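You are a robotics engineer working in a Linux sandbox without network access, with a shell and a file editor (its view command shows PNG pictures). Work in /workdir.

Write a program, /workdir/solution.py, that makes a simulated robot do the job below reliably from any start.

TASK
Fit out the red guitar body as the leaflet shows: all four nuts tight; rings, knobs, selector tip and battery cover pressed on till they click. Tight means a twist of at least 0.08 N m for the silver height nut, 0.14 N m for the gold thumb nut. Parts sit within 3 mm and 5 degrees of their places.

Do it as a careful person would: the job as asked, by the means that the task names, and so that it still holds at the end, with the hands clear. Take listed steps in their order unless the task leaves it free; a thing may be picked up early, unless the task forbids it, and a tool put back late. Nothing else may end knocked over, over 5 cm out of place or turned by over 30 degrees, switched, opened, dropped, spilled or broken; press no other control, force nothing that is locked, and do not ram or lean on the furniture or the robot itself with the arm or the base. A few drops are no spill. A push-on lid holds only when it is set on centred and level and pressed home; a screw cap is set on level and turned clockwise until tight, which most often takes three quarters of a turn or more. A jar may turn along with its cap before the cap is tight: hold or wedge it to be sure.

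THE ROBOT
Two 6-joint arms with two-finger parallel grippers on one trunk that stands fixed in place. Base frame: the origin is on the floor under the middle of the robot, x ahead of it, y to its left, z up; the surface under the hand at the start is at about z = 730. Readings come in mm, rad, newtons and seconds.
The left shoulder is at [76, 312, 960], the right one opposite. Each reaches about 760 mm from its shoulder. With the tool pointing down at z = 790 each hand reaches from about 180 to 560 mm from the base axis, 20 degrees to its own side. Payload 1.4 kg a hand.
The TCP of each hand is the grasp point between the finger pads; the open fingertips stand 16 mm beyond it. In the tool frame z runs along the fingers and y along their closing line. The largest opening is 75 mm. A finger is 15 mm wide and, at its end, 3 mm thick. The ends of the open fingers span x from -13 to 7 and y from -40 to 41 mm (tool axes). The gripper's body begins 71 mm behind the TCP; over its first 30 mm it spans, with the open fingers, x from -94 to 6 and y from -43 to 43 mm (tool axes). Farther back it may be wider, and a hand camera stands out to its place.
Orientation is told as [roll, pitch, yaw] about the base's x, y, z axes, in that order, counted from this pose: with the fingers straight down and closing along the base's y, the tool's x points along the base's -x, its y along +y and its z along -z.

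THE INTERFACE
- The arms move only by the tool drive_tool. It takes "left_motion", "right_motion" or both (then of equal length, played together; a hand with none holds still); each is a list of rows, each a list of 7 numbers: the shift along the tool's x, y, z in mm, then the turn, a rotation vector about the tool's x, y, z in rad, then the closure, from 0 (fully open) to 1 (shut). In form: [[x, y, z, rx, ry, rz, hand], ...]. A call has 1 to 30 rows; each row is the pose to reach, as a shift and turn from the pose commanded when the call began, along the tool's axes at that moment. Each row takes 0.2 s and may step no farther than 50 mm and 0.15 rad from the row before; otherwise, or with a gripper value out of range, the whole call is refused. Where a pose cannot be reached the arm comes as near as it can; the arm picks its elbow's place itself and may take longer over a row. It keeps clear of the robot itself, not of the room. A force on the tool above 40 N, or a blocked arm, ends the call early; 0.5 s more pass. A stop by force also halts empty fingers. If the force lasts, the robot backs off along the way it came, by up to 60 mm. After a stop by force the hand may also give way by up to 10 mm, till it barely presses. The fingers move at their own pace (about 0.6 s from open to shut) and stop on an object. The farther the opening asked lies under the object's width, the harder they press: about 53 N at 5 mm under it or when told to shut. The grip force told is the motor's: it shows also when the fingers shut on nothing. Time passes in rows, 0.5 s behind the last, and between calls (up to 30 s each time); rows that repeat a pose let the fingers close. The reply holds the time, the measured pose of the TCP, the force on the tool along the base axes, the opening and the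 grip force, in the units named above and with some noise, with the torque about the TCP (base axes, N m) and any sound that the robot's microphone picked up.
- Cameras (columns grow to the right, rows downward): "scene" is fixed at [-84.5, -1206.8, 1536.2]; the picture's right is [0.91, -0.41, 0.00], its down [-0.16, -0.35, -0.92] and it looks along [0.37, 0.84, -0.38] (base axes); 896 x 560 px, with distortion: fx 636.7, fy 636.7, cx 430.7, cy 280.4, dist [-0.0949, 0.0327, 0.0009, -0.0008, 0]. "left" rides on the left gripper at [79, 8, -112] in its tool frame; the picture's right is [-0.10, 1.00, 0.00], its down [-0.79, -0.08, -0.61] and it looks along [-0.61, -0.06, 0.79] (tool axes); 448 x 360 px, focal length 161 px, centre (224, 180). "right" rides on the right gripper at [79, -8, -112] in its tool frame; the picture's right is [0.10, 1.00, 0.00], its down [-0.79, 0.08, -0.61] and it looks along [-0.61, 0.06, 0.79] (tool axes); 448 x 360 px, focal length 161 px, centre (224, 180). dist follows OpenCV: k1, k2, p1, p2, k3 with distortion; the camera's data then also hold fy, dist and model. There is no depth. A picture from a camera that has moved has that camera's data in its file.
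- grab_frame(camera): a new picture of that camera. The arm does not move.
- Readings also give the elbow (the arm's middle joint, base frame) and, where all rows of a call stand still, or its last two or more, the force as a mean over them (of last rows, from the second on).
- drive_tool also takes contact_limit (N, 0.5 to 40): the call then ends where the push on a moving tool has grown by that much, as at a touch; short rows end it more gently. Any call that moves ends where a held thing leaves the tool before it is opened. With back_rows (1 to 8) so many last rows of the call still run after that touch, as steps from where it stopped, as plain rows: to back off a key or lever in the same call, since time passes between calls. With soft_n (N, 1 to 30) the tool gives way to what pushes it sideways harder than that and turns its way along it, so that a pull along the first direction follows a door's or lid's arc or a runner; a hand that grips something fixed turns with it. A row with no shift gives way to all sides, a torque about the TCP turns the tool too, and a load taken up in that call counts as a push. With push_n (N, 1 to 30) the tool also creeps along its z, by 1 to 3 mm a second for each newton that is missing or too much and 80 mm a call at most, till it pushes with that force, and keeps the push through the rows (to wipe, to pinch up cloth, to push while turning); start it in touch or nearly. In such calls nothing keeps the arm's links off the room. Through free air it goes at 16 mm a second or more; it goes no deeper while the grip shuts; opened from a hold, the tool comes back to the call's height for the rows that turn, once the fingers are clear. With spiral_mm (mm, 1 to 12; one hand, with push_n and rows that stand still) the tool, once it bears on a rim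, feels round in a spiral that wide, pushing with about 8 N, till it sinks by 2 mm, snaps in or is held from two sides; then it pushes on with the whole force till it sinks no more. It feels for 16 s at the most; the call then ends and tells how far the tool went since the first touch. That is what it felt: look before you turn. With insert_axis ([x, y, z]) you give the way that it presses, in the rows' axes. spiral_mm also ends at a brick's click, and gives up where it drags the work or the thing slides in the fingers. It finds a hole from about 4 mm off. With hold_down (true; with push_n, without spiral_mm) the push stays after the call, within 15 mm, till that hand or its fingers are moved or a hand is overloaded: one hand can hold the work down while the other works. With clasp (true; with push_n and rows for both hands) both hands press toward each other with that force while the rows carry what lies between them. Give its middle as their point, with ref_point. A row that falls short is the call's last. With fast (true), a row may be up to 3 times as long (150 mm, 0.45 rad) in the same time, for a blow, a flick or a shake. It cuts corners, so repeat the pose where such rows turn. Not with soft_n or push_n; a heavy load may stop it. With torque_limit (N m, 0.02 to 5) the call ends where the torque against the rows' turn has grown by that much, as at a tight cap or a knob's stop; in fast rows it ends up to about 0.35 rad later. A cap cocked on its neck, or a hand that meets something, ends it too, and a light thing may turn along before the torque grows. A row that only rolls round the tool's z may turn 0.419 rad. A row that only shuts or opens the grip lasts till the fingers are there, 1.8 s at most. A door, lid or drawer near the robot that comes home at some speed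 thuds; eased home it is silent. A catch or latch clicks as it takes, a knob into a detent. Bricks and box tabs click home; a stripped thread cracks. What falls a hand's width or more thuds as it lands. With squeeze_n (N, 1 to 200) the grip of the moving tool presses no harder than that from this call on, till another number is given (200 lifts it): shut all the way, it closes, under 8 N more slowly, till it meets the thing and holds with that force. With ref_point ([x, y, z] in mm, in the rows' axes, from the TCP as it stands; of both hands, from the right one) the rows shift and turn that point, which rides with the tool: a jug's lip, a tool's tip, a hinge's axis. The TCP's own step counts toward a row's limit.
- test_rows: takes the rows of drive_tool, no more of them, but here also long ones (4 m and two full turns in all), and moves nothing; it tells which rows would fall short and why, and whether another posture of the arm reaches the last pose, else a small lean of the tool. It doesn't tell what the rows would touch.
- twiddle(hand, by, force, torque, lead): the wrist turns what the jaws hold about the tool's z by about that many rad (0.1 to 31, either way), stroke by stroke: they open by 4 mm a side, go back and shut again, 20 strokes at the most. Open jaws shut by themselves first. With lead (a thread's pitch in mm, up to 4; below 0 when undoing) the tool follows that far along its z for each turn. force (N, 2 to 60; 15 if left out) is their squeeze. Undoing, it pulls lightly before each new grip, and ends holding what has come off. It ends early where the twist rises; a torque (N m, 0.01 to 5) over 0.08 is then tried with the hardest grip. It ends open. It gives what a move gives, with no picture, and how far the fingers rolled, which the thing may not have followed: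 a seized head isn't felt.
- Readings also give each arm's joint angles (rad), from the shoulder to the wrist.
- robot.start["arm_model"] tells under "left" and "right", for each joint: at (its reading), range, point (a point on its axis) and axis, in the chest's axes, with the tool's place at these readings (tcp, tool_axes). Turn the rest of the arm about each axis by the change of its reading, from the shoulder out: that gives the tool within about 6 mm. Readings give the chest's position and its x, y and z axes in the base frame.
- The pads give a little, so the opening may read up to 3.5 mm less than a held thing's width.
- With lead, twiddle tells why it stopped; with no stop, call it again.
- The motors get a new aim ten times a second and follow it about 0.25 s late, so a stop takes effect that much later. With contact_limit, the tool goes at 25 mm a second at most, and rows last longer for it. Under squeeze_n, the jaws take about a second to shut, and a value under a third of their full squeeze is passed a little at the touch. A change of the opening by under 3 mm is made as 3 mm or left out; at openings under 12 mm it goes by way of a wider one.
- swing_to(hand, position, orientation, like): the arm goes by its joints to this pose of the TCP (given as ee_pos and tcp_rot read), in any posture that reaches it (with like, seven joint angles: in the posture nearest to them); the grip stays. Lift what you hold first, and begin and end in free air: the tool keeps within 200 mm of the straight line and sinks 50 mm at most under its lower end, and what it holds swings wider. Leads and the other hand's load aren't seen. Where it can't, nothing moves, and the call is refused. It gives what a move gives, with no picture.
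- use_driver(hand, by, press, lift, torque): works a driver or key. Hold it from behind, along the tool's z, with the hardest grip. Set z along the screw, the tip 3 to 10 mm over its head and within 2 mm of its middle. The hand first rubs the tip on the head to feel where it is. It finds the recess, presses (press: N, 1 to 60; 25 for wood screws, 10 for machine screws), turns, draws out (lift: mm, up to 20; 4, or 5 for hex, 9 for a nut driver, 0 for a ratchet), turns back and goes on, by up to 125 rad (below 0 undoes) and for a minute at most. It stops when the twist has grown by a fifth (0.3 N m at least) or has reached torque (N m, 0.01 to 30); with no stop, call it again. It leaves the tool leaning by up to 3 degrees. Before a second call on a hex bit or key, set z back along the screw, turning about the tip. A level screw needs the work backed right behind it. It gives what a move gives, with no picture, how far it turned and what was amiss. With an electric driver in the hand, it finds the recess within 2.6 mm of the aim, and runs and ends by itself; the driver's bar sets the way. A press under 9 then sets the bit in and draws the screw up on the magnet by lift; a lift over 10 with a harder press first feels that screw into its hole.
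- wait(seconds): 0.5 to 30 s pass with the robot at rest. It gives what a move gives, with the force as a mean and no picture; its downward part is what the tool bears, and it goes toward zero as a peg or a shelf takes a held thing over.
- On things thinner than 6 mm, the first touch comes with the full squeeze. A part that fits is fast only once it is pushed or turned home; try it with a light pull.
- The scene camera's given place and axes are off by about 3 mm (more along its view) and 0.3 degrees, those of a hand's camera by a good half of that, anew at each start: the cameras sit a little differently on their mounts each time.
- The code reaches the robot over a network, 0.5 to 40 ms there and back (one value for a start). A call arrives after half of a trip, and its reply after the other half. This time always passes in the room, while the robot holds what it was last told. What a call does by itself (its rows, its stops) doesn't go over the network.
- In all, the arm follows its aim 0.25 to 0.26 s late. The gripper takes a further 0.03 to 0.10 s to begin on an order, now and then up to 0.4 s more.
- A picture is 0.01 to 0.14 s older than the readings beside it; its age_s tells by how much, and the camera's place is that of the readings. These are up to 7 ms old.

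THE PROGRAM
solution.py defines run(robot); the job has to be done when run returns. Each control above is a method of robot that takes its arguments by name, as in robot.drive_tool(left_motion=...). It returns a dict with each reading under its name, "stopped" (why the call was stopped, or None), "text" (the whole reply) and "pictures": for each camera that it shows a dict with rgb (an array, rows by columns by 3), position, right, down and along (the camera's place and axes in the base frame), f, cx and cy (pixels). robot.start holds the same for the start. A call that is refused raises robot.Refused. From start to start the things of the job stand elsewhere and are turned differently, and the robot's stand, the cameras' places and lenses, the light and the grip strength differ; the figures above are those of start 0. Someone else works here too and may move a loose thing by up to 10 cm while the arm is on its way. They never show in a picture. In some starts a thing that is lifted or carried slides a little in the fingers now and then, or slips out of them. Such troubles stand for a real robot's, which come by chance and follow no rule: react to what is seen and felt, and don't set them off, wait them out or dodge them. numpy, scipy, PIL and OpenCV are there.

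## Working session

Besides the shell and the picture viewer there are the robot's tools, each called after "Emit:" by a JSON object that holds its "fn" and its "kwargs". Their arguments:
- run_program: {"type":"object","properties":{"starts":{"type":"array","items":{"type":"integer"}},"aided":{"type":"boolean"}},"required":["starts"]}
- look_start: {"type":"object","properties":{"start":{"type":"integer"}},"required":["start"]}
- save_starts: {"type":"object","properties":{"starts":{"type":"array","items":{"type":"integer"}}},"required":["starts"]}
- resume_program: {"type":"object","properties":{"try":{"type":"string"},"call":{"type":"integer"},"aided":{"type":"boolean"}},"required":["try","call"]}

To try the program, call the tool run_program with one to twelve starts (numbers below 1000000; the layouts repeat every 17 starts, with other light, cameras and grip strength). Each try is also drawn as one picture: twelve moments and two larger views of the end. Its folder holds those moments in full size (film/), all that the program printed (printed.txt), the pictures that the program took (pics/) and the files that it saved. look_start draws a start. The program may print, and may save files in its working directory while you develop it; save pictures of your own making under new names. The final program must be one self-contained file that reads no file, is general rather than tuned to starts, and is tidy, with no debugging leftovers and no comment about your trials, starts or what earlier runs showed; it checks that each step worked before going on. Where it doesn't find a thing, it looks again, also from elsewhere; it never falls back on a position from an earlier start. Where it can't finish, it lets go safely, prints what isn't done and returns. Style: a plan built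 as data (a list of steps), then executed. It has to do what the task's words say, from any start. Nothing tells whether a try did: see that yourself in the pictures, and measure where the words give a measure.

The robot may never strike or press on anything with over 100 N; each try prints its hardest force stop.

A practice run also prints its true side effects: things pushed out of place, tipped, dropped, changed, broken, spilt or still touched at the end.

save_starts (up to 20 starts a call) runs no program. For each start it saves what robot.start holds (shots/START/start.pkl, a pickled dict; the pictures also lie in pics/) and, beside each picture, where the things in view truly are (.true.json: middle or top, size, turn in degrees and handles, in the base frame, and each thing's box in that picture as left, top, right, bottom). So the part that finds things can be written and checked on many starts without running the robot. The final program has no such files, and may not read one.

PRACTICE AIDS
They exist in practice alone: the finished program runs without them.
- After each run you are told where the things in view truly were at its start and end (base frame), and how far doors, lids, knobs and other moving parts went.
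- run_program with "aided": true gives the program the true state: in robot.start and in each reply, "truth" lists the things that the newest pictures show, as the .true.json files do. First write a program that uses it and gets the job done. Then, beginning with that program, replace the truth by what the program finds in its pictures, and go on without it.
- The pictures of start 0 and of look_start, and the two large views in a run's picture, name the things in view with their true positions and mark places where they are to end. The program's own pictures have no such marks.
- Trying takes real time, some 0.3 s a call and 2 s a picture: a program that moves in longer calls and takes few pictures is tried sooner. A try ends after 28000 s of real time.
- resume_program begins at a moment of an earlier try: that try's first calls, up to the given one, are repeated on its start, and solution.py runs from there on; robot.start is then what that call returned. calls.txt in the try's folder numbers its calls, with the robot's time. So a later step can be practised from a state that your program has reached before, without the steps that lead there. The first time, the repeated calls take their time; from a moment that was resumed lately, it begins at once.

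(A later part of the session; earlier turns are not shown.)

```bash
cd /workdir && cat dev/45_hand.py dev/80_job.py
```

```text
# ---------------------------------------------------------------- driving a hand

SAFE_Z = 56.0  # over the body's top face, nothing of the job stands this high
PARKED = np.array([-0.75, 0.05, 1.75, 1.35, 1.57, 0.0])
SHAKE = np.array([1, 1, -1, 1, 1, 1])  # the joints swing so that they move the tool little
MILD = np.repeat([1.15, -1.05, 0.92, -0.8], 2)  # a shake's rows, in shares of the joints' friction
THOROUGH = np.repeat([1.35, -1.24, 1.13, -1.02, 0.91, -0.8], 2)
MOST_STRAIN = np.array([0.21, 0.125])  # how far (rad) the shoulder and the wrist can be strained before they stall
HAND_CORNERS = np.array([[x, y, z] for x, z in ((7, 16), (-6, 16), (-94, -71), (100, -100)) for y in (-40, 40)], float)


class Trouble(Exception):
    """A step did not go as it should."""


class Hand:
    """One arm with its gripper and camera. Poses are the true ones, in the guitar body's frame."""

    def __init__(self, robot, side):
        self.robot, self.side = robot, side
        self.geometry = Geometry(robot.start, side)
        self.chain = self.geometry.chain
        self.opening, self.load = FULL_OPENING, None
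        self.hold = self.grasp = None  # the load's pose in the tool's frame: as last seen, and as it was taken
        self.clicks, self.ground = 0, None
        self.bias = np.eye(4)  # what the last picture added to the pose that the geometry gives
        self.take(robot.start)
        self.aim, self.trim, self.backlash = self.q, np.zeros(6), 0.0

    def take(self, reply):
        self.reply = reply
        self.q = self.chain.inverse(read_pose(reply, self.side))
        self.width = reply[self.side + "_width"]
        self.listen(reply)

    def listen(self, reply):
        heard = str(reply.get("heard"))
        self.clicks += ("snap" in heard or "click" in heard) - ("pop" in heard)
        note(tag="text", text=extra(reply.get("text", "")))

    @property
    def lag(self):
        """How far each joint trails its command; for the first, to which side its play is taken up."""
        return np.r_[self.backlash, (self.aim - self.q)[1:]]

    @property
    def lead(self):
        """What has to be added to the joints' commands so that they rest where they should."""
        return self.trim - DROOP * self.chain.gravity(self.q) / STIFFNESS

    @property
    def pose(self):
        return self.bias @ self.geometry.tool(self.q, self.lag)

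    @property
    def shoulder(self):
        return apply(inv(self.geometry.body), self.chain.shoulder)

    def joints(self, goal):
        """The joint angles for a pose; at the end of the arm's reach the tool leans a little to get there."""
        axis = unit(cross(goal[:3, 3] - self.shoulder, Z))
        for lean in np.arange(0, 0.3, 0.005):
            q = self.geometry.joints(inv(self.bias) @ nudge(goal, np.r_[0, 0, 0, lean * axis]))
            if q[2] > 0.49 and self.chain.room(q) > -0.1:
                return np.clip(q, self.chain.low + 0.035, self.chain.high - 0.035)
        raise Trouble("a pose was out of reach")

    def play(self, path, **options):
        """Run through these joint angles, one a row. False if the robot stopped on the way."""
        closure = 1 - self.opening / FULL_OPENING
        for i in range(0, len(path), 24):
            back = inv(self.chain.forward(self.aim))
            steps = [back @ self.chain.forward(q) for q in path[i:i + 24]]
            rows = [[*T[:3, 3].tolist(), *rotvec(T[:3, :3]).tolist(), closure] for T in steps]
            self.take(self.robot.drive_tool(**{self.side + "_motion": rows}, **options))
            self.aim = path[i + len(rows) - 1]
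            self.backlash = np.interp(self.aim[0] - self.q[0], [-0.005, -0.003, 0.003, 0.005], [-0.006, 0, 0, 0.006])
            if self.reply["stopped"] or "out of reach" in self.reply["text"]:
                self.relax()
                return False
        return True

    def relax(self):
        """Command the pose that the hand is in, so that it presses on nothing."""
        self.aim, side = self.q, self.side
        with contextlib.suppress(self.robot.Refused):
            self.take(self.robot.swing_to(hand=side, position=self.reply[side + "_ee_pos"],
                                          orientation=self.reply[side + "_tcp_rot"],
                                          like=self.reply[side + "_joint angles"]))

    def grip(self, opening, **options):
        self.opening = float(np.clip(opening, 0, FULL_OPENING))
        return self.play([self.aim], **options)

    def paced(self, path, step=40.0, turn=0.11):
        """Commands that lead along a path of joint angles in spite of the friction, with a gentle start and end."""
        path = np.array([self.q, *path])
        poses = [self.chain.forward(q) for q in path]
        moves = np.array([twist_to(a, b) for a, b in zip(poses, poses[1:])])
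        cost = np.maximum(np.linalg.norm(moves[:, :3], axis=1) / step, np.linalg.norm(moves[:, 3:], axis=1) / turn)
        done = np.r_[0, np.cumsum(cost + 1e-6)]
        n = int(np.ceil(done[-1])) + 1
        share = np.cumsum(np.minimum(np.minimum(np.arange(n) + 0.5, n - 0.5 - np.arange(n)), 1))
        rows = np.array([np.interp(np.r_[0, share] / share[-1] * done[-1], done, column) for column in path.T]).T
        return [q + self.lead + self.chain.friction(q) * np.clip(move / 0.01, -1, 1)
                for q, move in zip(rows[1:], np.diff(rows, axis=0))]

    def line(self, start, goal, n=6):
        twist = twist_to(start, goal)
        return [self.joints(nudge(start, twist * t)) for t in np.linspace(0, 1, n + 1)[1:]]

    def lowest(self, T):
        points = HAND_CORNERS if self.load is None else np.vstack([HAND_CORNERS, apply(self.hold, self.load.kind.corners)])
        return apply(T, points)[:, 2].min()

    def headroom(self, T, floor=SAFE_Z):
        """How far the hand at this pose stays over a floor and over the things that stand fixed on the bench."""
        above = self.ground.clearance(self.geometry, T[None], self.opening)[1, 0] if self.ground else np.inf
        return min(self.lowest(T) - floor, above)

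    def travel(self, goal, rest=2):
        """Go through free air, high over the work; the goal is a pose or joint angles."""
        far = goal.ndim == 1 or np.linalg.norm(twist_to(self.pose, goal) * [1, 1, 0, 60, 60, 60]) > 30
        if far:
            self.bias = np.eye(4)
        end, path = goal if goal.ndim == 1 else self.joints(goal), []
        for q in np.linspace(self.q, end, 13 * far):
            T = self.geometry.tool(q)
            with contextlib.suppress(Trouble):
                path.append(q if self.headroom(T) > 0 else self.joints(raised(T, -self.headroom(T))))
        if not self.play(self.in_rows(self.paced(path + [end]) + [end + self.lead] * rest)):
            raise Trouble("the arm was stopped on its way")
        if far and rest:
            self.relax()

    def rise(self, height):
        self.glide(raised(self.pose, height), shake=(), step=8)

    def glide(self, goal, force=None, shake=MILD, step=5.0):
        """Go straight to a pose, leading each joint by its friction, and shake the joints to rest on it; gives the miss."""
        start = self.pose
        way = twist_to(start, goal)
        n = int(max(np.linalg.norm(way[:3]) / step, np.linalg.norm(way[3:]) / 0.06)) + 1
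        line = np.array([self.q, *self.line(start, goal, n)])
        friction = self.chain.friction(line[-1])
        path = list(line[1:] + friction * np.clip(np.diff(line, axis=0) * n / 0.002, -1, 1))
        path += [line[-1] + share * SHAKE * friction for share in (*shake, 0)] if len(shake) else path[-1:] * 2
        if not self.play(self.in_rows(np.array(path) + self.lead + (0 if force is None else self.strain(force)))):
            raise Trouble("the hand was stopped")
        return twist_to(goal, self.pose)

    def settle(self, goal, within=0.8):
        """Come to rest on a pose in free air, learning what the joints fall short by."""
        for slack in (1, 1.15, 1.3, 1.5, 2):
            miss = self.glide(goal, shake=THOROUGH, step=10)
            limit = 0.5 * self.chain.friction(self.q)
            self.trim = np.clip(self.trim + 0.2 * (self.joints(goal) - self.q), -limit, limit)
            if np.linalg.norm(miss[:3] * [1, 1, 0.4]) < slack * within:
                break

    def come_down(self, goal, height, within):
        """Go down to a pose from over it, anew if the hand misses it; gives the miss."""
        for attempt in range(4):
            if attempt or np.linalg.norm(twist_to(goal, self.pose) * [1, 1, 0, 40, 40, 40]) > 2 * within:
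                self.settle(raised(goal, height), within)
            miss = self.glide(goal)[:3]
            if np.linalg.norm(miss) > within + 0.5:
                miss = self.glide(goal, shake=1.15 * MILD)[:3]
            if np.linalg.norm(miss) < within + 1.5:
                break
        return miss

    def rates(self):
        """How the TCP moves with each joint."""
        return self.geometry.body[:3, :3].T @ self.chain.jacobian(self.q)[:3]

    def dip(self, depth):
        """Go down (or up) a little by the shoulder alone, which alone keeps its line in spite of the friction."""
        turn, aim = -depth / self.rates()[2, 1], self.aim.copy()
        aim[1] = (self.q + self.lead + np.sign(turn) * self.chain.friction(self.q))[1]
        if not self.play([aim + share * turn * np.eye(6)[1] for share in np.linspace(0, 1, int(abs(depth) / 2.5) + 2)]):
            raise Trouble("the hand was stopped")

    def over(self, goal, height):
        """The pose from which a dip by this height ends on the goal."""
        way = self.rates()[:, 1]
        return frame(goal[:3, 3] + way * height / way[2], goal[:3, :3])

    def circle(self, start, centre, turn, force=0.0):
        """Turn the tool about the upright line through the centre; gives the twist that it is left with."""
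        n = int(abs(turn) / 0.11) + 1
        line = np.array([self.joints(about(centre, t) @ start) for t in np.linspace(0, turn, n + 1)])
        friction = np.array([self.chain.friction(q) for q in line])
        path = line + friction * np.clip(np.gradient(line, axis=0) * n / abs(turn) / 0.04, -1, 1) + self.lead
        if force:
            path += [self.strain(-force * Z, apply(inv(start), centre), q) for q in line]
        if not self.play(self.in_rows([*path, path[-1]])):
            raise Trouble("the hand was stopped in a turn")
        return self.reply[self.side + "_wrist_torque"][2]

    def wiggle(self, force=2.0, size=3.0, rows=12):
        """Push down with the shoulder and the elbow, and stir the wrist so that the load slides into a hole."""
        strain, friction = self.strain(-force * Z), self.chain.friction(self.q)
        aim = self.q + self.lead + strain + friction * np.sign(strain) * [0, 1, 0, 0, 0, 0]
        turns = np.arange(rows) * np.pi / 2.5
        stir = size * np.sin(np.linspace(0.5, np.pi, rows))[:, None] ** 0.5 * 0.8 * friction
        stir *= np.c_[np.zeros((rows, 3)), np.cos(turns), np.sin(turns), 0.7 * np.cos(1.6 * turns)]
        self.play(self.in_rows(aim + stir))

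    def strain(self, force, point=None, q=None):
        """How far each joint's command has to lead so that a point of the tool pushes with this force."""
        q = self.q if q is None else q
        point = point if point is not None else np.zeros(3) if self.load is None else self.hold[:3, 3]
        jacobian = self.chain.jacobian(q, apply(self.chain.forward(q), point))[:3]
        return jacobian.T @ (self.geometry.body[:3, :3] @ force) / (1000 * STIFFNESS)

    def pushing(self, force, point):
        """The strain for a downward push, which leans toward the forearm as far as the weak wrist needs it."""
        straight, aside = self.strain(-force * Z, point), np.array([self.strain(way, point) for way in (X, Y)])
        excess = straight[3:5] - np.clip(straight[3:5], -MOST_STRAIN[1], MOST_STRAIN[1])
        strain = straight - np.linalg.solve(aside[:, 3:5].T, excess) @ aside
        return strain * min(1, MOST_STRAIN[0] / np.abs(strain[:3]).max())

    def press(self, most, point=None):
        """Push down harder and harder, up to this force or till there is a click, and ease off."""
        rest, last, clicks = self.q + self.lead, self.pushing(2, point), self.clicks
        for force in np.arange(14, most + 1, 6):
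            strain = self.pushing(force, point)
            if not self.play(self.in_rows([*(rest + np.linspace(last, strain, 5)[1:]), rest + strain, rest + strain])):
                say(f"    press {force} stopped {last_stop()}")
                return
            last = strain
            say(f"    press {force} {reading(self)} strain {strain * 100}")
            if self.clicks > clicks:
                break
        self.play(self.in_rows(rest + np.linspace(last, self.pushing(2, point), 6)[1:]))
        say(f"    eased {reading(self)}")

    def in_rows(self, path):
        """The path, with steps that are too long for a row cut up."""
        rows, last = [], self.aim
        for q in path:
            move = twist_to(self.chain.forward(last), self.chain.forward(q))
            n = int(max(np.linalg.norm(move[:3]) / 42, np.linalg.norm(move[3:]) / 0.13)) + 1
            rows += list(np.linspace(last, q, n + 1)[1:])
            last = q
        return rows

    def look(self):
        reply = self.robot.grab_frame(camera=self.side)
        picture = reply["pictures"][self.side]
        self.listen(reply)
        self.bias = np.eye(4)
        T = self.pose
        pieces = hand_pieces(self.width) + ([(self.load.kind.shape, self.hold)] if self.load else [])
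        view = View(picture, T @ self.geometry.mount, [(shape, T @ local) for shape, local in pieces])
        view.tool = T
        note(tag="view", view=view)
        return view

    def gaze(self, target, distance, tilt, turn=0.0, lean=0.0):
        """The tool pose from which the camera sees the target clear of the fingers."""
        out = target - self.shoulder
        R = rot(np.arctan2(out[1], out[0]) * Z) @ rot(lean * X) @ rot(-tilt * Y) @ rot(turn * Z) @ DOWN
        return frame(target - R @ (self.geometry.mount[:3, 3] + distance * unit(np.array([-0.17, 0, 1]))), R)

    def reachable_gaze(self, target, distance, tilt=0.0, turn=0.0, lean=0.0, floor=SAFE_Z):
        """The gaze nearest to the one asked that the arm can take, or None."""
        for more in (0, 0.15, -0.15, 0.3, -0.3, 0.45, 0.6, 0.75, 0.9):
            for farther in (0, 25, 50, 80):
                T = self.gaze(target, distance + farther, tilt + more, turn, lean)
                if self.chain.room(self.geometry.rough_joints(T)) > 0.08 and self.headroom(T, floor) > 0:
                    return T
        return None


# ---------------------------------------------------------------- the job


@dataclass(eq=False)
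class Step:
    """One part of the leaflet, and how it goes on."""
    number: int  # of the leaflet's picture
    kind: Kind
    seat: tuple  # the part's middle when it is home
    entry: float  # how far over its seat, or its first thread, it meets the rim
    drop: float = 0.0  # how far over its seat it may be let go
    thread: float = 0.0  # how far it is screwed down
    twist: float = 0.0  # and with how many N m at least
    clicks: float = 0.0  # the most force (N) with which it is pressed till it clicks
    on: Kind = None  # the fitted part that it goes onto and is lined up with
    covers: str = None  # the pocket that it hides

    def goal(self, base=None):
        """Where the part goes in; on a base, it follows that one's play."""
        pose = frame(np.add(self.seat, self.thread * Z))
        return pose if base is None else base.pose @ inv(base.seat) @ pose


PLAN = [
    Step(2, HEIGHT_NUT, (BRIDGE_X, BRIDGE_Y, 6), 14.5, drop=2, thread=5, twist=0.08),
    Step(2, HEIGHT_NUT, (BRIDGE_X, -BRIDGE_Y, 6), 14.5, drop=2, thread=5, twist=0.08),
    Step(2, TAILPIECE, (TAIL_X, 0, 9), 22.5, drop=6),
    Step(3, BRIDGE, (BRIDGE_X, 0, 15), 11.5, drop=4),
    Step(3, THUMB_NUT, (TAIL_X, TAIL_Y, 22), 3.2, thread=6, twist=0.14),
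    Step(3, THUMB_NUT, (TAIL_X, -TAIL_Y, 22), 3.2, thread=6, twist=0.14),
    Step(4, SILVER_PICKUP, (PICKUP_X[0], 0, -1), 14, drop=6, covers="silver pickup"),
    Step(4, BLACK_PICKUP, (PICKUP_X[1], 0, -1), 14, drop=6, covers="black pickup"),
    Step(5, RING, (PICKUP_X[0], 0, 4), 11.6, clicks=32, on=SILVER_PICKUP),
    Step(5, RING, (PICKUP_X[1], 0, 4), 11.6, clicks=32, on=BLACK_PICKUP),
    Step(6, BATTERY, (*BATTERY_AT, -14), 22.5, drop=16),
    Step(6, SELECTOR, (*SELECTOR_AT, 5), 16, drop=5, covers="selector"),
    Step(6, PLATE, (*PLATE_AT, 2), 14.5, drop=5, covers="plate"),
    Step(7, COVER, (BATTERY_AT[0] + 0.3, BATTERY_AT[1] + 0.7, 5), 4, clicks=26, covers="battery"),
    Step(7, TIP, (*SELECTOR_AT, 23.5), 11.5, clicks=26, on=SELECTOR),
    Step(7, KNOB, (PLATE_AT[0] + SHAFT_X, PLATE_AT[1], 15), 12, clicks=32, on=PLATE),
    Step(7, KNOB, (PLATE_AT[0] - SHAFT_X, PLATE_AT[1], 15), 12, clicks=32, on=PLATE),
]
TRIES = 5


def do_step(bench, step):
    """Carry one step out, with new tries after troubles."""
    part = None
    for tries_left in reversed(range(TRIES)):
        try:
            if part not in bench.parts:
                part = bench.place(step)
            bench.make_sure(part, step)
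            if step.thread:
                bench.tighten(part, step)
            bench.loosen(0.7)
            return
        except Trouble as trouble:
            say(f"  TROUBLE {trouble} | {last_stop()}")
            with contextlib.suppress(Trouble):
                bench.recover()
            if not tries_left:
                raise Trouble(f"at step {step.number} of the leaflet, {trouble}") from trouble


def run(robot):
    bench, left = Bench(robot), list(PLAN)
    try:
        bench.start_up()
        say(known_parts(bench))
        while left:
            do_step(bench, left[0])
            del left[0]
    except Trouble as trouble:
        print(f"Stopped: {trouble}.")
    for hand in sorted(bench.hands, key=lambda hand: hand is not bench.busy):
        with contextlib.suppress(Trouble):
            hand.travel(PARKED)
    print("Not done: " + ", ".join(step.kind.name for step in left) if left else "The guitar is fitted out.")
```

```bash
cd /workdir && cat dev/25_kinds.py; cat tmp/sec.sh
```

```text
# ---------------------------------------------------------------- the parts and the ways to hold them

FULL_OPENING = 75.0
ROUND = 24  # so many turns about its axis stand for all those of a round part
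PAD = np.array([[7, 16], [-7, 16], [-22, -10], [7, -10]], float)  # a finger's inner face (x, z)
LEANS = 48  # steps of the fingers' direction about the closing line
SIGHTS = unit(np.array([rot(2.4 * i * Z) @ [np.sqrt(1 - z * z), 0, z] for i, z in enumerate(np.linspace(-1, 1, 200))]))


def hand_points():
    """Points on the hand, how each moves with the opening and with the camera's side, and which are the fingertips'."""
    finger = [(x, y, 16, 1) for x in (-7.5, -2.5, 2.5, 7) for y in (0, 2.5)]
    finger += [(x, y, z, 1) for back, outer, z in ((-10.5, 3.4, 11), (-13.5, 4, 6), (-17, 4.6, 0), (-22, 5.2, -7))
               for x in (back, 7) for y in (0, outer)]
    finger += [(x, y, z, 0) for back, outer, z in ((-36, 10, -21), (-50, 15, -35), (-92, 20, -50), (-92, 25, -64))
               for x, y in ((back, 0), (back, outer / 2), (back / 2, outer * 0.7), (8, 0), (8, outer))]
    points = [(x, side * y, z, side / 2, 0, tip) for x, y, z, tip in finger for side in (-1, 1)]
    body = [(x, -66) for x in (-94, -70, -45, -20, 8)] + [(-94, -101), (8, -101)]
    points += [(x, y, z, 0, 0, 0) for x, z in body for y in np.linspace(-44, 44, 6)]
    camera = ((58, -108), (72, -98), (88, -104), (100, -120))
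    points += [(x, y, z, 0, 1, 0) for x, z in camera for y in (-15, 0, 15)]
    points += [(-44 + x, y, z, 0, 0, 0) for z in (-150, -230) for x, y in circle(36, n=6)]
    points = np.array(points, float)
    return points[:, :3], points[:, 3:4] * Y, points[:, 4:5] * Y, points[:, 5].astype(int)


HAND, HAND_OPENS, HAND_CAMERA, HAND_TIP = hand_points()


def hand_at(width, camera_y=0.0):
    return HAND + HAND_CAMERA * camera_y + HAND_OPENS * np.asarray(width, float)[..., None, None]


@dataclass(eq=False)
class Pinch:
    """Two opposite sides of a part: the middle between them, the closing line, the width,
    and half of the line along which the pads should touch."""
    centre: tuple
    axis: np.ndarray
    width: float
    line: np.ndarray
    cost: float = 0.0
    final: bool = True  # whether the part can be fitted in this hold


@dataclass(eq=False)
class Kind:
    name: str
    shape: Shape
    pinches: list
    turns: int = 2  # how many turns about its z leave it the same
    two_sided: bool = False  # the same upside down
    topple: float = 0.0  # the slant (rad) from which it is sure to fall upright
    lies: tuple = (Z,)  # which of its axes may point up where it is found
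    rests: tuple = (Z,)  # and which when it is set down
    count: int = 1

    def __post_init__(self):
        self.corners = self.shape.corners()
        self.skin, self.facing = self.shape.skin(300)
        self.area = np.maximum(self.facing @ unit(np.ones(3)), 0).sum()
        self.round = self.turns == ROUND
        self.radius = np.linalg.norm(self.corners[:, :2], axis=1).max()
        self.girth = self.corners[:, :2].max(0).min()
        self.bottom, self.top = self.corners[:, 2].min(), self.corners[:, 2].max()
        alike = [rot(2 * np.pi * i / self.turns * Z) for i in range(self.turns)]
        self.alike = np.array([frame(R=R) for R in alike + [R @ rot(np.pi * Y) for R in alike if self.two_sided]])
        spins = np.linspace(0, 2 * np.pi / ROUND, 4, endpoint=False) if self.round else [0]
        self.placings = np.vstack([frame(R=rot(spin * Z)) @ self.alike for spin in spins])

    def edge_sights(self):
        """For each way to look at the part, which of its edge samples it does not hide itself."""
        e = self.shape.edges
        return np.array([~self.shape.blocks(e[:, :3] + 0.7 * (e[:, 6:9] + e[:, 9:12]), 170 * way) for way in SIGHTS])

    def edge_length(self):
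        return np.mean([self.shape.seen_from(170 * way)[:, 13].sum() for way in SIGHTS[::10]])

    def nearest(self, pose, other):
        """Of the poses that leave the part lying as it does, the one nearest to the other."""
        best = min(pose @ self.alike, key=lambda T: apart(T, other))
        return frame(pose[:3, 3], turn_onto(other[:3, 2], best[:3, 2]) @ other[:3, :3]) if self.round else best

    def pad_spots(self, pinch, R):
        """Where on the pads a pinch may lie, the best place for each height, with the length that they touch."""
        spots = np.array([[x, 0, z] for x in np.arange(-8, 14.0) for z in np.arange(0, 25.0)])
        across = cross(pinch.axis, unit(pinch.line))
        touch = np.linspace(-1, 1, 15)[:, None] * pinch.line + np.array([-2, 0, 2])[:, None, None] * across
        edges = np.roll(PAD, -1, 0) - PAD
        inward = unit(np.c_[-edges[:, 1], edges[:, 0]])
        on_pad = (touch @ R + spots[:, None, None])[..., ::2] @ inward.T - (PAD * inward).sum(1)
        lengths = np.clip(on_pad.min(-1) + 0.5, 0, 1).mean(-1) * 2 * np.linalg.norm(pinch.line)
        held = np.minimum(0.7 * lengths.min(1) + 0.3 * lengths.mean(1), 12) - 0.03 * np.abs(spots[:, 0] - 1)
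        best = set()
        for up in self.lies:
            either_way = self.two_sided or self.round and not up[2]
            if abs(up @ pinch.axis) < 0.5 and abs(up @ R[:, 2]) > 0.3 and (either_way or up @ R[:, 2] < 0):
                levels = (spots @ (up @ R) / max(1, self.top / 5)).round()
                best |= {np.where(levels == level, held, 0).argmax() for level in np.unique(levels[held > 2.5])}
        return [(spots[i], held[i]) for i in sorted(best)]

    def grasps(self):
        """The tool's poses in the part's frame, and for each its pinch, its lean and its cost."""
        poses, rows = [], []
        for (i, pinch), lean in itertools.product(enumerate(self.pinches), range(LEANS)):
            along = rot(2 * np.pi * lean / LEANS * pinch.axis) @ (-Z if abs(pinch.axis[2]) < 0.5 else X)
            R = np.c_[cross(pinch.axis, along), pinch.axis, along]
            for spot, held in self.pad_spots(pinch, R):
                T = frame(pinch.centre - R @ spot, R)
                if self.shape.gap(apply(T, hand_at(pinch.width + 2) + np.arange(-3, 3)[:, None, None] * Z)).min() > 0:
                    poses.append(T)
                    rows.append((i, lean, pinch.cost + 8 / held, pinch.width, pinch.final))
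        pinch, lean, cost, width, final = np.array(rows).T
        return SimpleNamespace(poses=np.array(poses), pinch=pinch.astype(int), lean=lean.astype(int),
                               cost=cost, width=width, final=final > 0)

    def toppled(self):
        """For each slant, and each grasp of the part held so aslant, the like grasp of the upright part."""
        g, steps, found = self.grasps, round(self.topple * LEANS / (2 * np.pi)), {}
        for step, j in itertools.product(range(-steps, steps + 1), range(len(g.cost))):
            R = rot(2 * np.pi * step / LEANS * g.poses[j, :3, 1])
            place = resting(self, R, self.bottom * Z) @ g.poses[j, :, 3]
            like = (g.pinch == g.pinch[j]) & (g.lean == (g.lean[j] + step) % LEANS)
            far = np.where(like, np.abs(g.poses[:, 2, 3] - place[2]), np.inf)
            found.setdefault(step, []).append(far.argmin() if like.any() else j)
        return found


def resting(kind, R, spot):
    """The pose in which a part that is turned so stands on a spot."""
    return frame(spot - (kind.corners @ R.T)[:, 2].min() * Z, R)


def wall_pinches(centre, axis, width, reach):
    along = cross(Z, axis)
    return [Pinch(centre * axis + s * along, side * axis, width, 4 * Z, 1, final=False)
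            for s in (-reach, 0, reach) for side in (-1, 1)]


SIDES = (Z, X, -X)
PICKUP_PINCHES = [Pinch((0, 0, 3), X, 38, 10 * Z), Pinch((0, 0, 0), Y, 70, 12 * Z, 3),
                  Pinch((0, 0, 0), Z, 26, 12 * X, 1, final=False)]
TAILPIECE = Kind("tailpiece", bar_shape(18, 102, 6.5, 41, 3.8),
                 [Pinch((0, y, 0), X, 18, 6.5 * Z, abs(y) / 15, final=abs(y) < 30) for y in (0, -22, 22, -44, 44)]
                 + [Pinch((0, 0, 0), Z, 13, 9 * X, 1, final=False)], lies=SIDES + (-Z,), rests=SIDES)
HEIGHT_NUT = Kind("height nut", nut_shape(9.9, 4, 2.7),
                  [Pinch((0, 0, 0), Y, 20, 4 * Z), Pinch((0, 0, 0), Z, 8, 8 * X, 1, final=False)],
                  ROUND, True, 0.55, lies=(Z, X), rests=(Z, X), count=2)
BRIDGE = Kind("bridge", bar_shape(14, 92, 5, 37, 3.3),
              [Pinch((0, y, 0), X, 14, 5 * Z, abs(y) / 15, final=abs(y) < 30) for y in (0, -20, 20, -40, 40)]
              + [Pinch((0, 0, 0), Z, 10, 7 * X, 1, final=False)], lies=SIDES + (-Z,), rests=SIDES)
THUMB_NUT = Kind("thumb nut", nut_shape(10.4, 6, 3.3),
                 [Pinch((0, 0, 0), Y, 21, 6 * Z), Pinch((0, 0, 0), Z, 12, 8 * X, 1, final=False)],
                 ROUND, True, 0.55, lies=(Z, X), rests=(Z, X), count=2)
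SILVER_PICKUP, BLACK_PICKUP = (Kind(colour + " pickup", pickup_shape(), PICKUP_PINCHES, topple=0.4,
                                    lies=SIDES + (-Z,), rests=SIDES) for colour in ("silver", "black"))
RING = Kind("ring", ring_shape(),
            [Pinch((0, 0, 0), X, 52, 4 * Z), *wall_pinches(41, Y, 10, 9), *wall_pinches(22.9, X, 6.2, 24)], count=2)
BATTERY = Kind("battery", battery_shape(),
               [Pinch((0, 0, 0), Y, 26, 8.5 * Z), Pinch((0, 0, 0), X, 48, 8.5 * Z, 1),
                Pinch((0, 0, 0), Z, 17, 12 * Y, 1, final=False)], topple=0.4, lies=(Z, Y, -Y, -Z), rests=(Z, Y, -Y))
SELECTOR = Kind("selector", selector_shape(),
                [Pinch((0, 0, 0.4), Y, 15, 4.1 * Z), Pinch((0, 0, 12), Y, 3.6, 7 * Z, 2.5),
                 Pinch((0, 0, -4.4), Y, 32, 4 * Z, 3, final=False)], ROUND, lies=(Z, np.array([0.897, 0, 0.442])))
PLATE = Kind("control plate", plate_shape(),
             [Pinch((x, 0, -0.3), Y, 30, 8 * X, abs(x) / 15, final=not x) for x in (0, -SHAFT_X, SHAFT_X)]
             + [Pinch((SHAFT_X, 0, 9), rot(turn * Z) @ X, 5.4, 5 * Z, 2, final=False) for turn in np.arange(8) * np.pi / 4],
             lies=(Z, Y, -Y), topple=0.3)
COVER = Kind("battery cover", cover_shape(),
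             [Pinch((0, 0, 4), Y, 11.2, 5 * Z), Pinch((0, 0, 4), X, 33, 5 * Z, 0.5)], topple=0.4)
TIP = Kind("selector tip", tip_shape(), [Pinch((0, 0, -1.5), Y, 12, 7.5 * Z)], ROUND, topple=0.27,
           lies=(Z, X), rests=(Z, X))
KNOB = Kind("knob", knob_shape(), [Pinch((0, 0, -1), Y, 21, 7 * Z), Pinch((0, 0, 0), Z, 17, 8 * X, 1, final=False)],
            ROUND, topple=0.4, lies=(Z, X, -Z), rests=(Z, X), count=2)
KINDS = [TAILPIECE, HEIGHT_NUT, BRIDGE, THUMB_NUT, SILVER_PICKUP, BLACK_PICKUP, RING, BATTERY, SELECTOR, PLATE,
         COVER, TIP, KNOB]


@dataclass(eq=False)
class Part:
    kind: Kind
    pose: np.ndarray
    seen_at: float = np.inf  # from how far its pose was found
    fitted: bool = False
    seat: np.ndarray = None  # where a fitted part would be without any play
    turned: float = 0.0  # how far a nut has been turned on its post
    twists: list = field(default_factory=list)  # what was read while it turned freely

    @property
    def place(self):
        return self.pose[:3, 3]

    @property
    def upright(self):
        return (abs(self.pose[2, 2]) if self.kind.two_sided else self.pose[2, 2]) > 0.9995
#!/bin/bash
# sec.sh RUN from to [width]
awk "/^$2/{f=1} /^$3/{if(f&&n)exit} f{n++;print}" /workdir/runs/$1/say.txt | sed 's/stopped in //; s/(\(left\|right\) hand): the //; s/ by the amount//; s/; the commanded pose is now the measured one//; s/  */ /g; s/\[ /[/g' | cut -c1-${4:-150}
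```

```bash
cd /workdir && grep -n "^STEP\|^step\|^==\|TROUBLE\|FAILED" runs/030_start122/say.txt | cut -c1-200 | head -30; grep -c "" runs/030_start122/say.txt; head -30 runs/030_start122/say.txt | cut -c1-160
```

```text
469:  TROUBLE the thumb nut did not come tight | 
779:  TROUBLE the thumb nut did not come tight | 
1096:  TROUBLE the thumb nut did not come tight | 
1410:  TROUBLE the thumb nut did not come tight | 
1724:  TROUBLE the thumb nut did not come tight | 
1725:  FAILED at step 3 of the leaflet, the thumb nut did not come tight
1892
body [518.   -5.9] known 17 ['battery cover off 19']
height nut t 130 call 89 real 95 cpu 14
  seen [1.29] [0.84] [-410.  -133.4  -32. ] T0 err [-0.4 -0.3  0. ] trueT 0
    plan 6.6 take 1.7 onward 3.9 stops 0
  seen [1.28, 1.14] [0.84, 0.82] [-409.8 -133.1  -32. ] T0 err [-0.2 -0.   0. ] trueT 0
  left tilt 15 final True opening 38 miss [0.6 1.3 0.1]
  width 17.4 of 20.0
    load 0.73 found 30/29 value 0.55 gain 0.04 moved 0.4 err [-0.   0.3  0.3] trueT 0
  fitting at tilt 15 lift 0.0
    load 0.63 found 25/22 value -0.67 gain 0.10 moved 0.7 err [ 0.2 -0.8 -0.9] trueT 0
    load 0.64 found 26/24 value -0.32 gain 0.08 moved 0.5 err [ 0.7 -0.2 -0.7] trueT 0
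  dab 0 aim [0. 0.] top 14.5 landed [ 0.9 -0.  10.7] now [ 1.8 -0.4 -1. ]
  sink left 0.0 z 24.5 F [-9.8, 5.5, 0.4] w 17.7
  inspect 0.73/0.75 found 31/32 like 0.96 off [-0.1 -0.2 -0.1 -0.  -0.  -0. ] true [-79.7  36.9  11. ] yaw -120.0 T 0
  strokes left tilt 30 turn 105
    miss [ 0.8  0.4 -1. ] w 18.0 true [-79.7  36.9  11. ] yaw -121.0 T 0
    turned 0.22 twist 0.09 of 0.31 w 17.7 off [-0.9  0.4 -1.6 -0.2  0.4  0.5]
    turned 0.29 twist 0.07 of 0.31 w 17.4 off [-1.   0.5 -1.6 -0.   0.3  0.7]
    miss [ 2.3  1.2 -0.8] w 18.6 true [-78.7  36.9  11. ] yaw 129.0 T 0
    turned 0.51 twist 0.10 of 0.31 w 18.3 off [-0.   1.3 -0.7  0.2 -0.3  0.8]
    turned 0.58 twist 0.05 of 0.31 w 18.3 off [ 0.2  0.9 -0.8 -0.1 -0.   0.4]
    miss [ 1.2 -1.3 -0.8] w 18.6 true [-78.7  36.9  10. ] yaw 26.0 T 0
    turned 0.81 twist 0.10 of 0.31 w 18.6 off [-2.4 -1.1 -0.7 -0.5  0.6  0.6]
    turned 0.88 twist 0.10 of 0.31 w 18.6 off [-2.9  0.  -0.8 -0.3  0.9  0.4]
    miss [0.3 0.1 0.4] w 17.7 true [-78.7  36.9  10. ] yaw -80.0 T 0
    turned 1.10 twist 0.09 of 0.31 w 17.4 off [ 0.   0.9  0.4  0.2 -0.   0.5]
    turned 1.17 twist 0.09 of 0.31 w 17.4 off [ 0.6  0.3 -0.   0.2  0.1  0.7]
    miss [ 0.7 -0.2 -1.7] w 18.6 true [-78.7  36.9  10. ] yaw 173.0 T 0
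    turned 1.39 twist 0.11 of 0.31 w 18.3 off [-2.3 -0.5 -2.  -0.4  0.3  0.7]
    turned 1.46 twist 0.10 of 0.31 w 18.3 off [-3.1  0.4 -2.3 -0.3  0.5  0.4]
```

```bash
cd /workdir && grep -n "^thumb nut" runs/030_start122/say.txt; sed -n 240,470p runs/030_start122/say.txt | sed 's/  */ /g' | grep -v "^ turned" | cut -c1-130 | head -120
```

```text
182:thumb nut t 1096 call 519 real 700 cpu 40
275:thumb nut t 1627 call 758 real 1012 cpu 47
 miss [-0.3 0.7 1.2] w 19.7 true [-124.7 42.9 24. ] yaw -146.0 T 0
 miss [ 0.6 -0.7 -0. ] w 19.4 true [-124.7 42.9 24. ] yaw 111.0 T 0
 miss [-0. -0.1 0.3] w 18.6 true [-124.7 42.9 23. ] yaw 4.0 T 0
 miss [-0.8 -0.7 -1.6] w 19.7 true [-124.7 42.9 23. ] yaw -99.0 T 0
 miss [-1.1 0.9 2.3] w 19.7 true [-124.7 42.9 23. ] yaw 158.0 T 0
 miss [-1.5 -1.4 -0. ] w 18.3 true [-124.7 42.9 22. ] yaw 53.0 T 0
 miss [-0.8 0.7 3. ] w 19.4 true [-124.7 42.9 22. ] yaw -53.0 T 0
 miss [-0. -0.1 0.8] w 19.7 true [-124.7 42.9 22. ] yaw -143.0 T 0
 miss [-0.7 -1.4 2.5] w 19.4 true [-124.7 42.9 22. ] yaw -160.0 T 0
thumb nut t 1627 call 758 real 1012 cpu 47
 seen [0.4] [0.77] [-273.1 -202.2 -37.6] T90 err [ 0.5 -0.1 0.4] trueT 90
 plan 12.1 take 1.0 onward 1.5 stops 63
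 seen [0.39, 0.54] [0.77, 0.69] [-273.2 -202.3 -37.6] T90 err [ 0.5 -0.2 0.4] trueT 90
 left tilt 8 final False opening 39 miss [-0.1 -0.5 -0.3]
 width 18.3 of 21.0
 load 0.79 found 32/32 value 0.40 gain 0.01 moved 0.4 err [-0.5 -0.2 0.4] trueT 90
 put at [-234. -120. -36.] tilt 59 slant 24 lift 0.0 miss [-1.5 1.6 0.6]
 seen [1.21] [0.83] [-236.1 -123.1 -30. ] T0 err [-0.4 -0. 0. ] trueT 180
 plan 2.8 take 1.3 onward 1.5 stops 0
 seen [1.21, 1.03] [0.84, 0.76] [-236.1 -123.1 -30. ] T0 err [-0.4 0. 0. ] trueT 180
 left tilt 0 final True opening 39 miss [-0.1 0. -0.2]
 width 19.1 of 21.0
 load 0.72 found 37/41 value 0.83 gain 0.04 moved 0.3 err [-0.3 -0.8 -0.7] trueT 180
 fitting at tilt 1 lift 0.0
 load 0.61 found 31/35 value 0.54 gain 0.04 moved 0.1 err [-1.6 -1.6 -0.5] trueT 179
 load 0.63 found 32/12 value 0.20 gain 0.09 moved 0.1 err [-0.9 -1.5 0.3] trueT 179
 dab 0 aim [2.8 3.5] top 3.2 landed [3.5 4.2 4. ] now [3.7 4.2 4. ]
 load 0.64 found 33/36 value 0.44 gain 0.06 moved 0.2 err [-1.4 -1.4 -0.7] trueT 179
 dab 1 aim [0. 0.] top 4.0 landed [ 1.1 0.5 -0.4] now [ 1.4 -0.4 -5.7]
 sink left 0.0 z 33.3 F [-4.1, 3.3, 1.7] w 19.1
 inspect 0.68/0.69 found 37/36 like 0.98 off [-2. 1.8 -0.5 -0. -0. 0. ] true [-124.7 -40.1 22. ] yaw 82.0 T 180
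 strokes left tilt 8 turn 180
 miss [ 0.2 -0.6 -1.4] w 19.4 true [-124.7 -40.1 22. ] yaw 83.0 T 180
 miss [-0.4 1.2 -0.9] w 19.7 true [-125.7 -39.1 22. ] yaw -99.0 T 179
 miss [-0.2 0.2 1.6] w 19.4 true [-125.7 -39.1 22. ] yaw 82.0 T 180
 miss [ 0.2 -0. 0.1] w 19.4 true [-125.7 -39.1 22. ] yaw -97.0 T 180
 miss [1. 0.2 2.2] w 19.7 true [-125.7 -39.1 22. ] yaw 82.0 T 180
 miss [ 0.7 -0.8 0.3] w 19.4 true [-125.7 -39.1 22. ] yaw -97.0 T 180
 miss [ 0.2 0.5 -1. ] w 19.7 true [-125.7 -39.1 22. ] yaw 80.0 T 180
 miss [ 0.5 0.4 -1.1] w 19.7 true [-125.7 -39.1 23. ] yaw -103.0 T 180
 miss [-0.9 0.4 -0.9] w 19.7 true [-125.7 -39.1 22. ] yaw 77.0 T 180
 miss [-0.8 0.9 -0.7] w 19.7 true [-125.7 -39.1 22. ] yaw -104.0 T 180
 miss [ 1. -0.2 -0.6] w 19.7 true [-125.7 -39.1 22. ] yaw 76.0 T 179
 miss [-1.3 1. -0.2] w 19.7 true [-125.7 -39.1 22. ] yaw -103.0 T 180
 miss [ 0.2 1.4 -0.3] w 19.7 true [-125.7 -39.1 22. ] yaw 73.0 T 180
 miss [-1. 2. 0.3] w 18.6 true [-124.7 -39.1 22. ] yaw -120.0 T 179
 miss [ 0.2 3.2 -0.4] w 18.3 true [-124.7 -39.1 22. ] yaw 55.0 T 180
 miss [ 1.3 2.4 -0.2] w 18.3 true [-125.7 -39.1 22. ] yaw -129.0 T 180
 miss [-0.2 1.6 0. ] w 18.3 true [-125.7 -39.1 22. ] yaw 49.0 T 180
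 miss [-0.3 2. -0.3] w 18.3 true [-125.7 -38.1 22. ] yaw -130.0 T 180
 miss [-1.2 0.8 -0. ] w 18.3 true [-124.7 -38.1 23. ] yaw 49.0 T 180
 TROUBLE the thumb nut did not come tight | 
 strokes left tilt 15 turn 150
```

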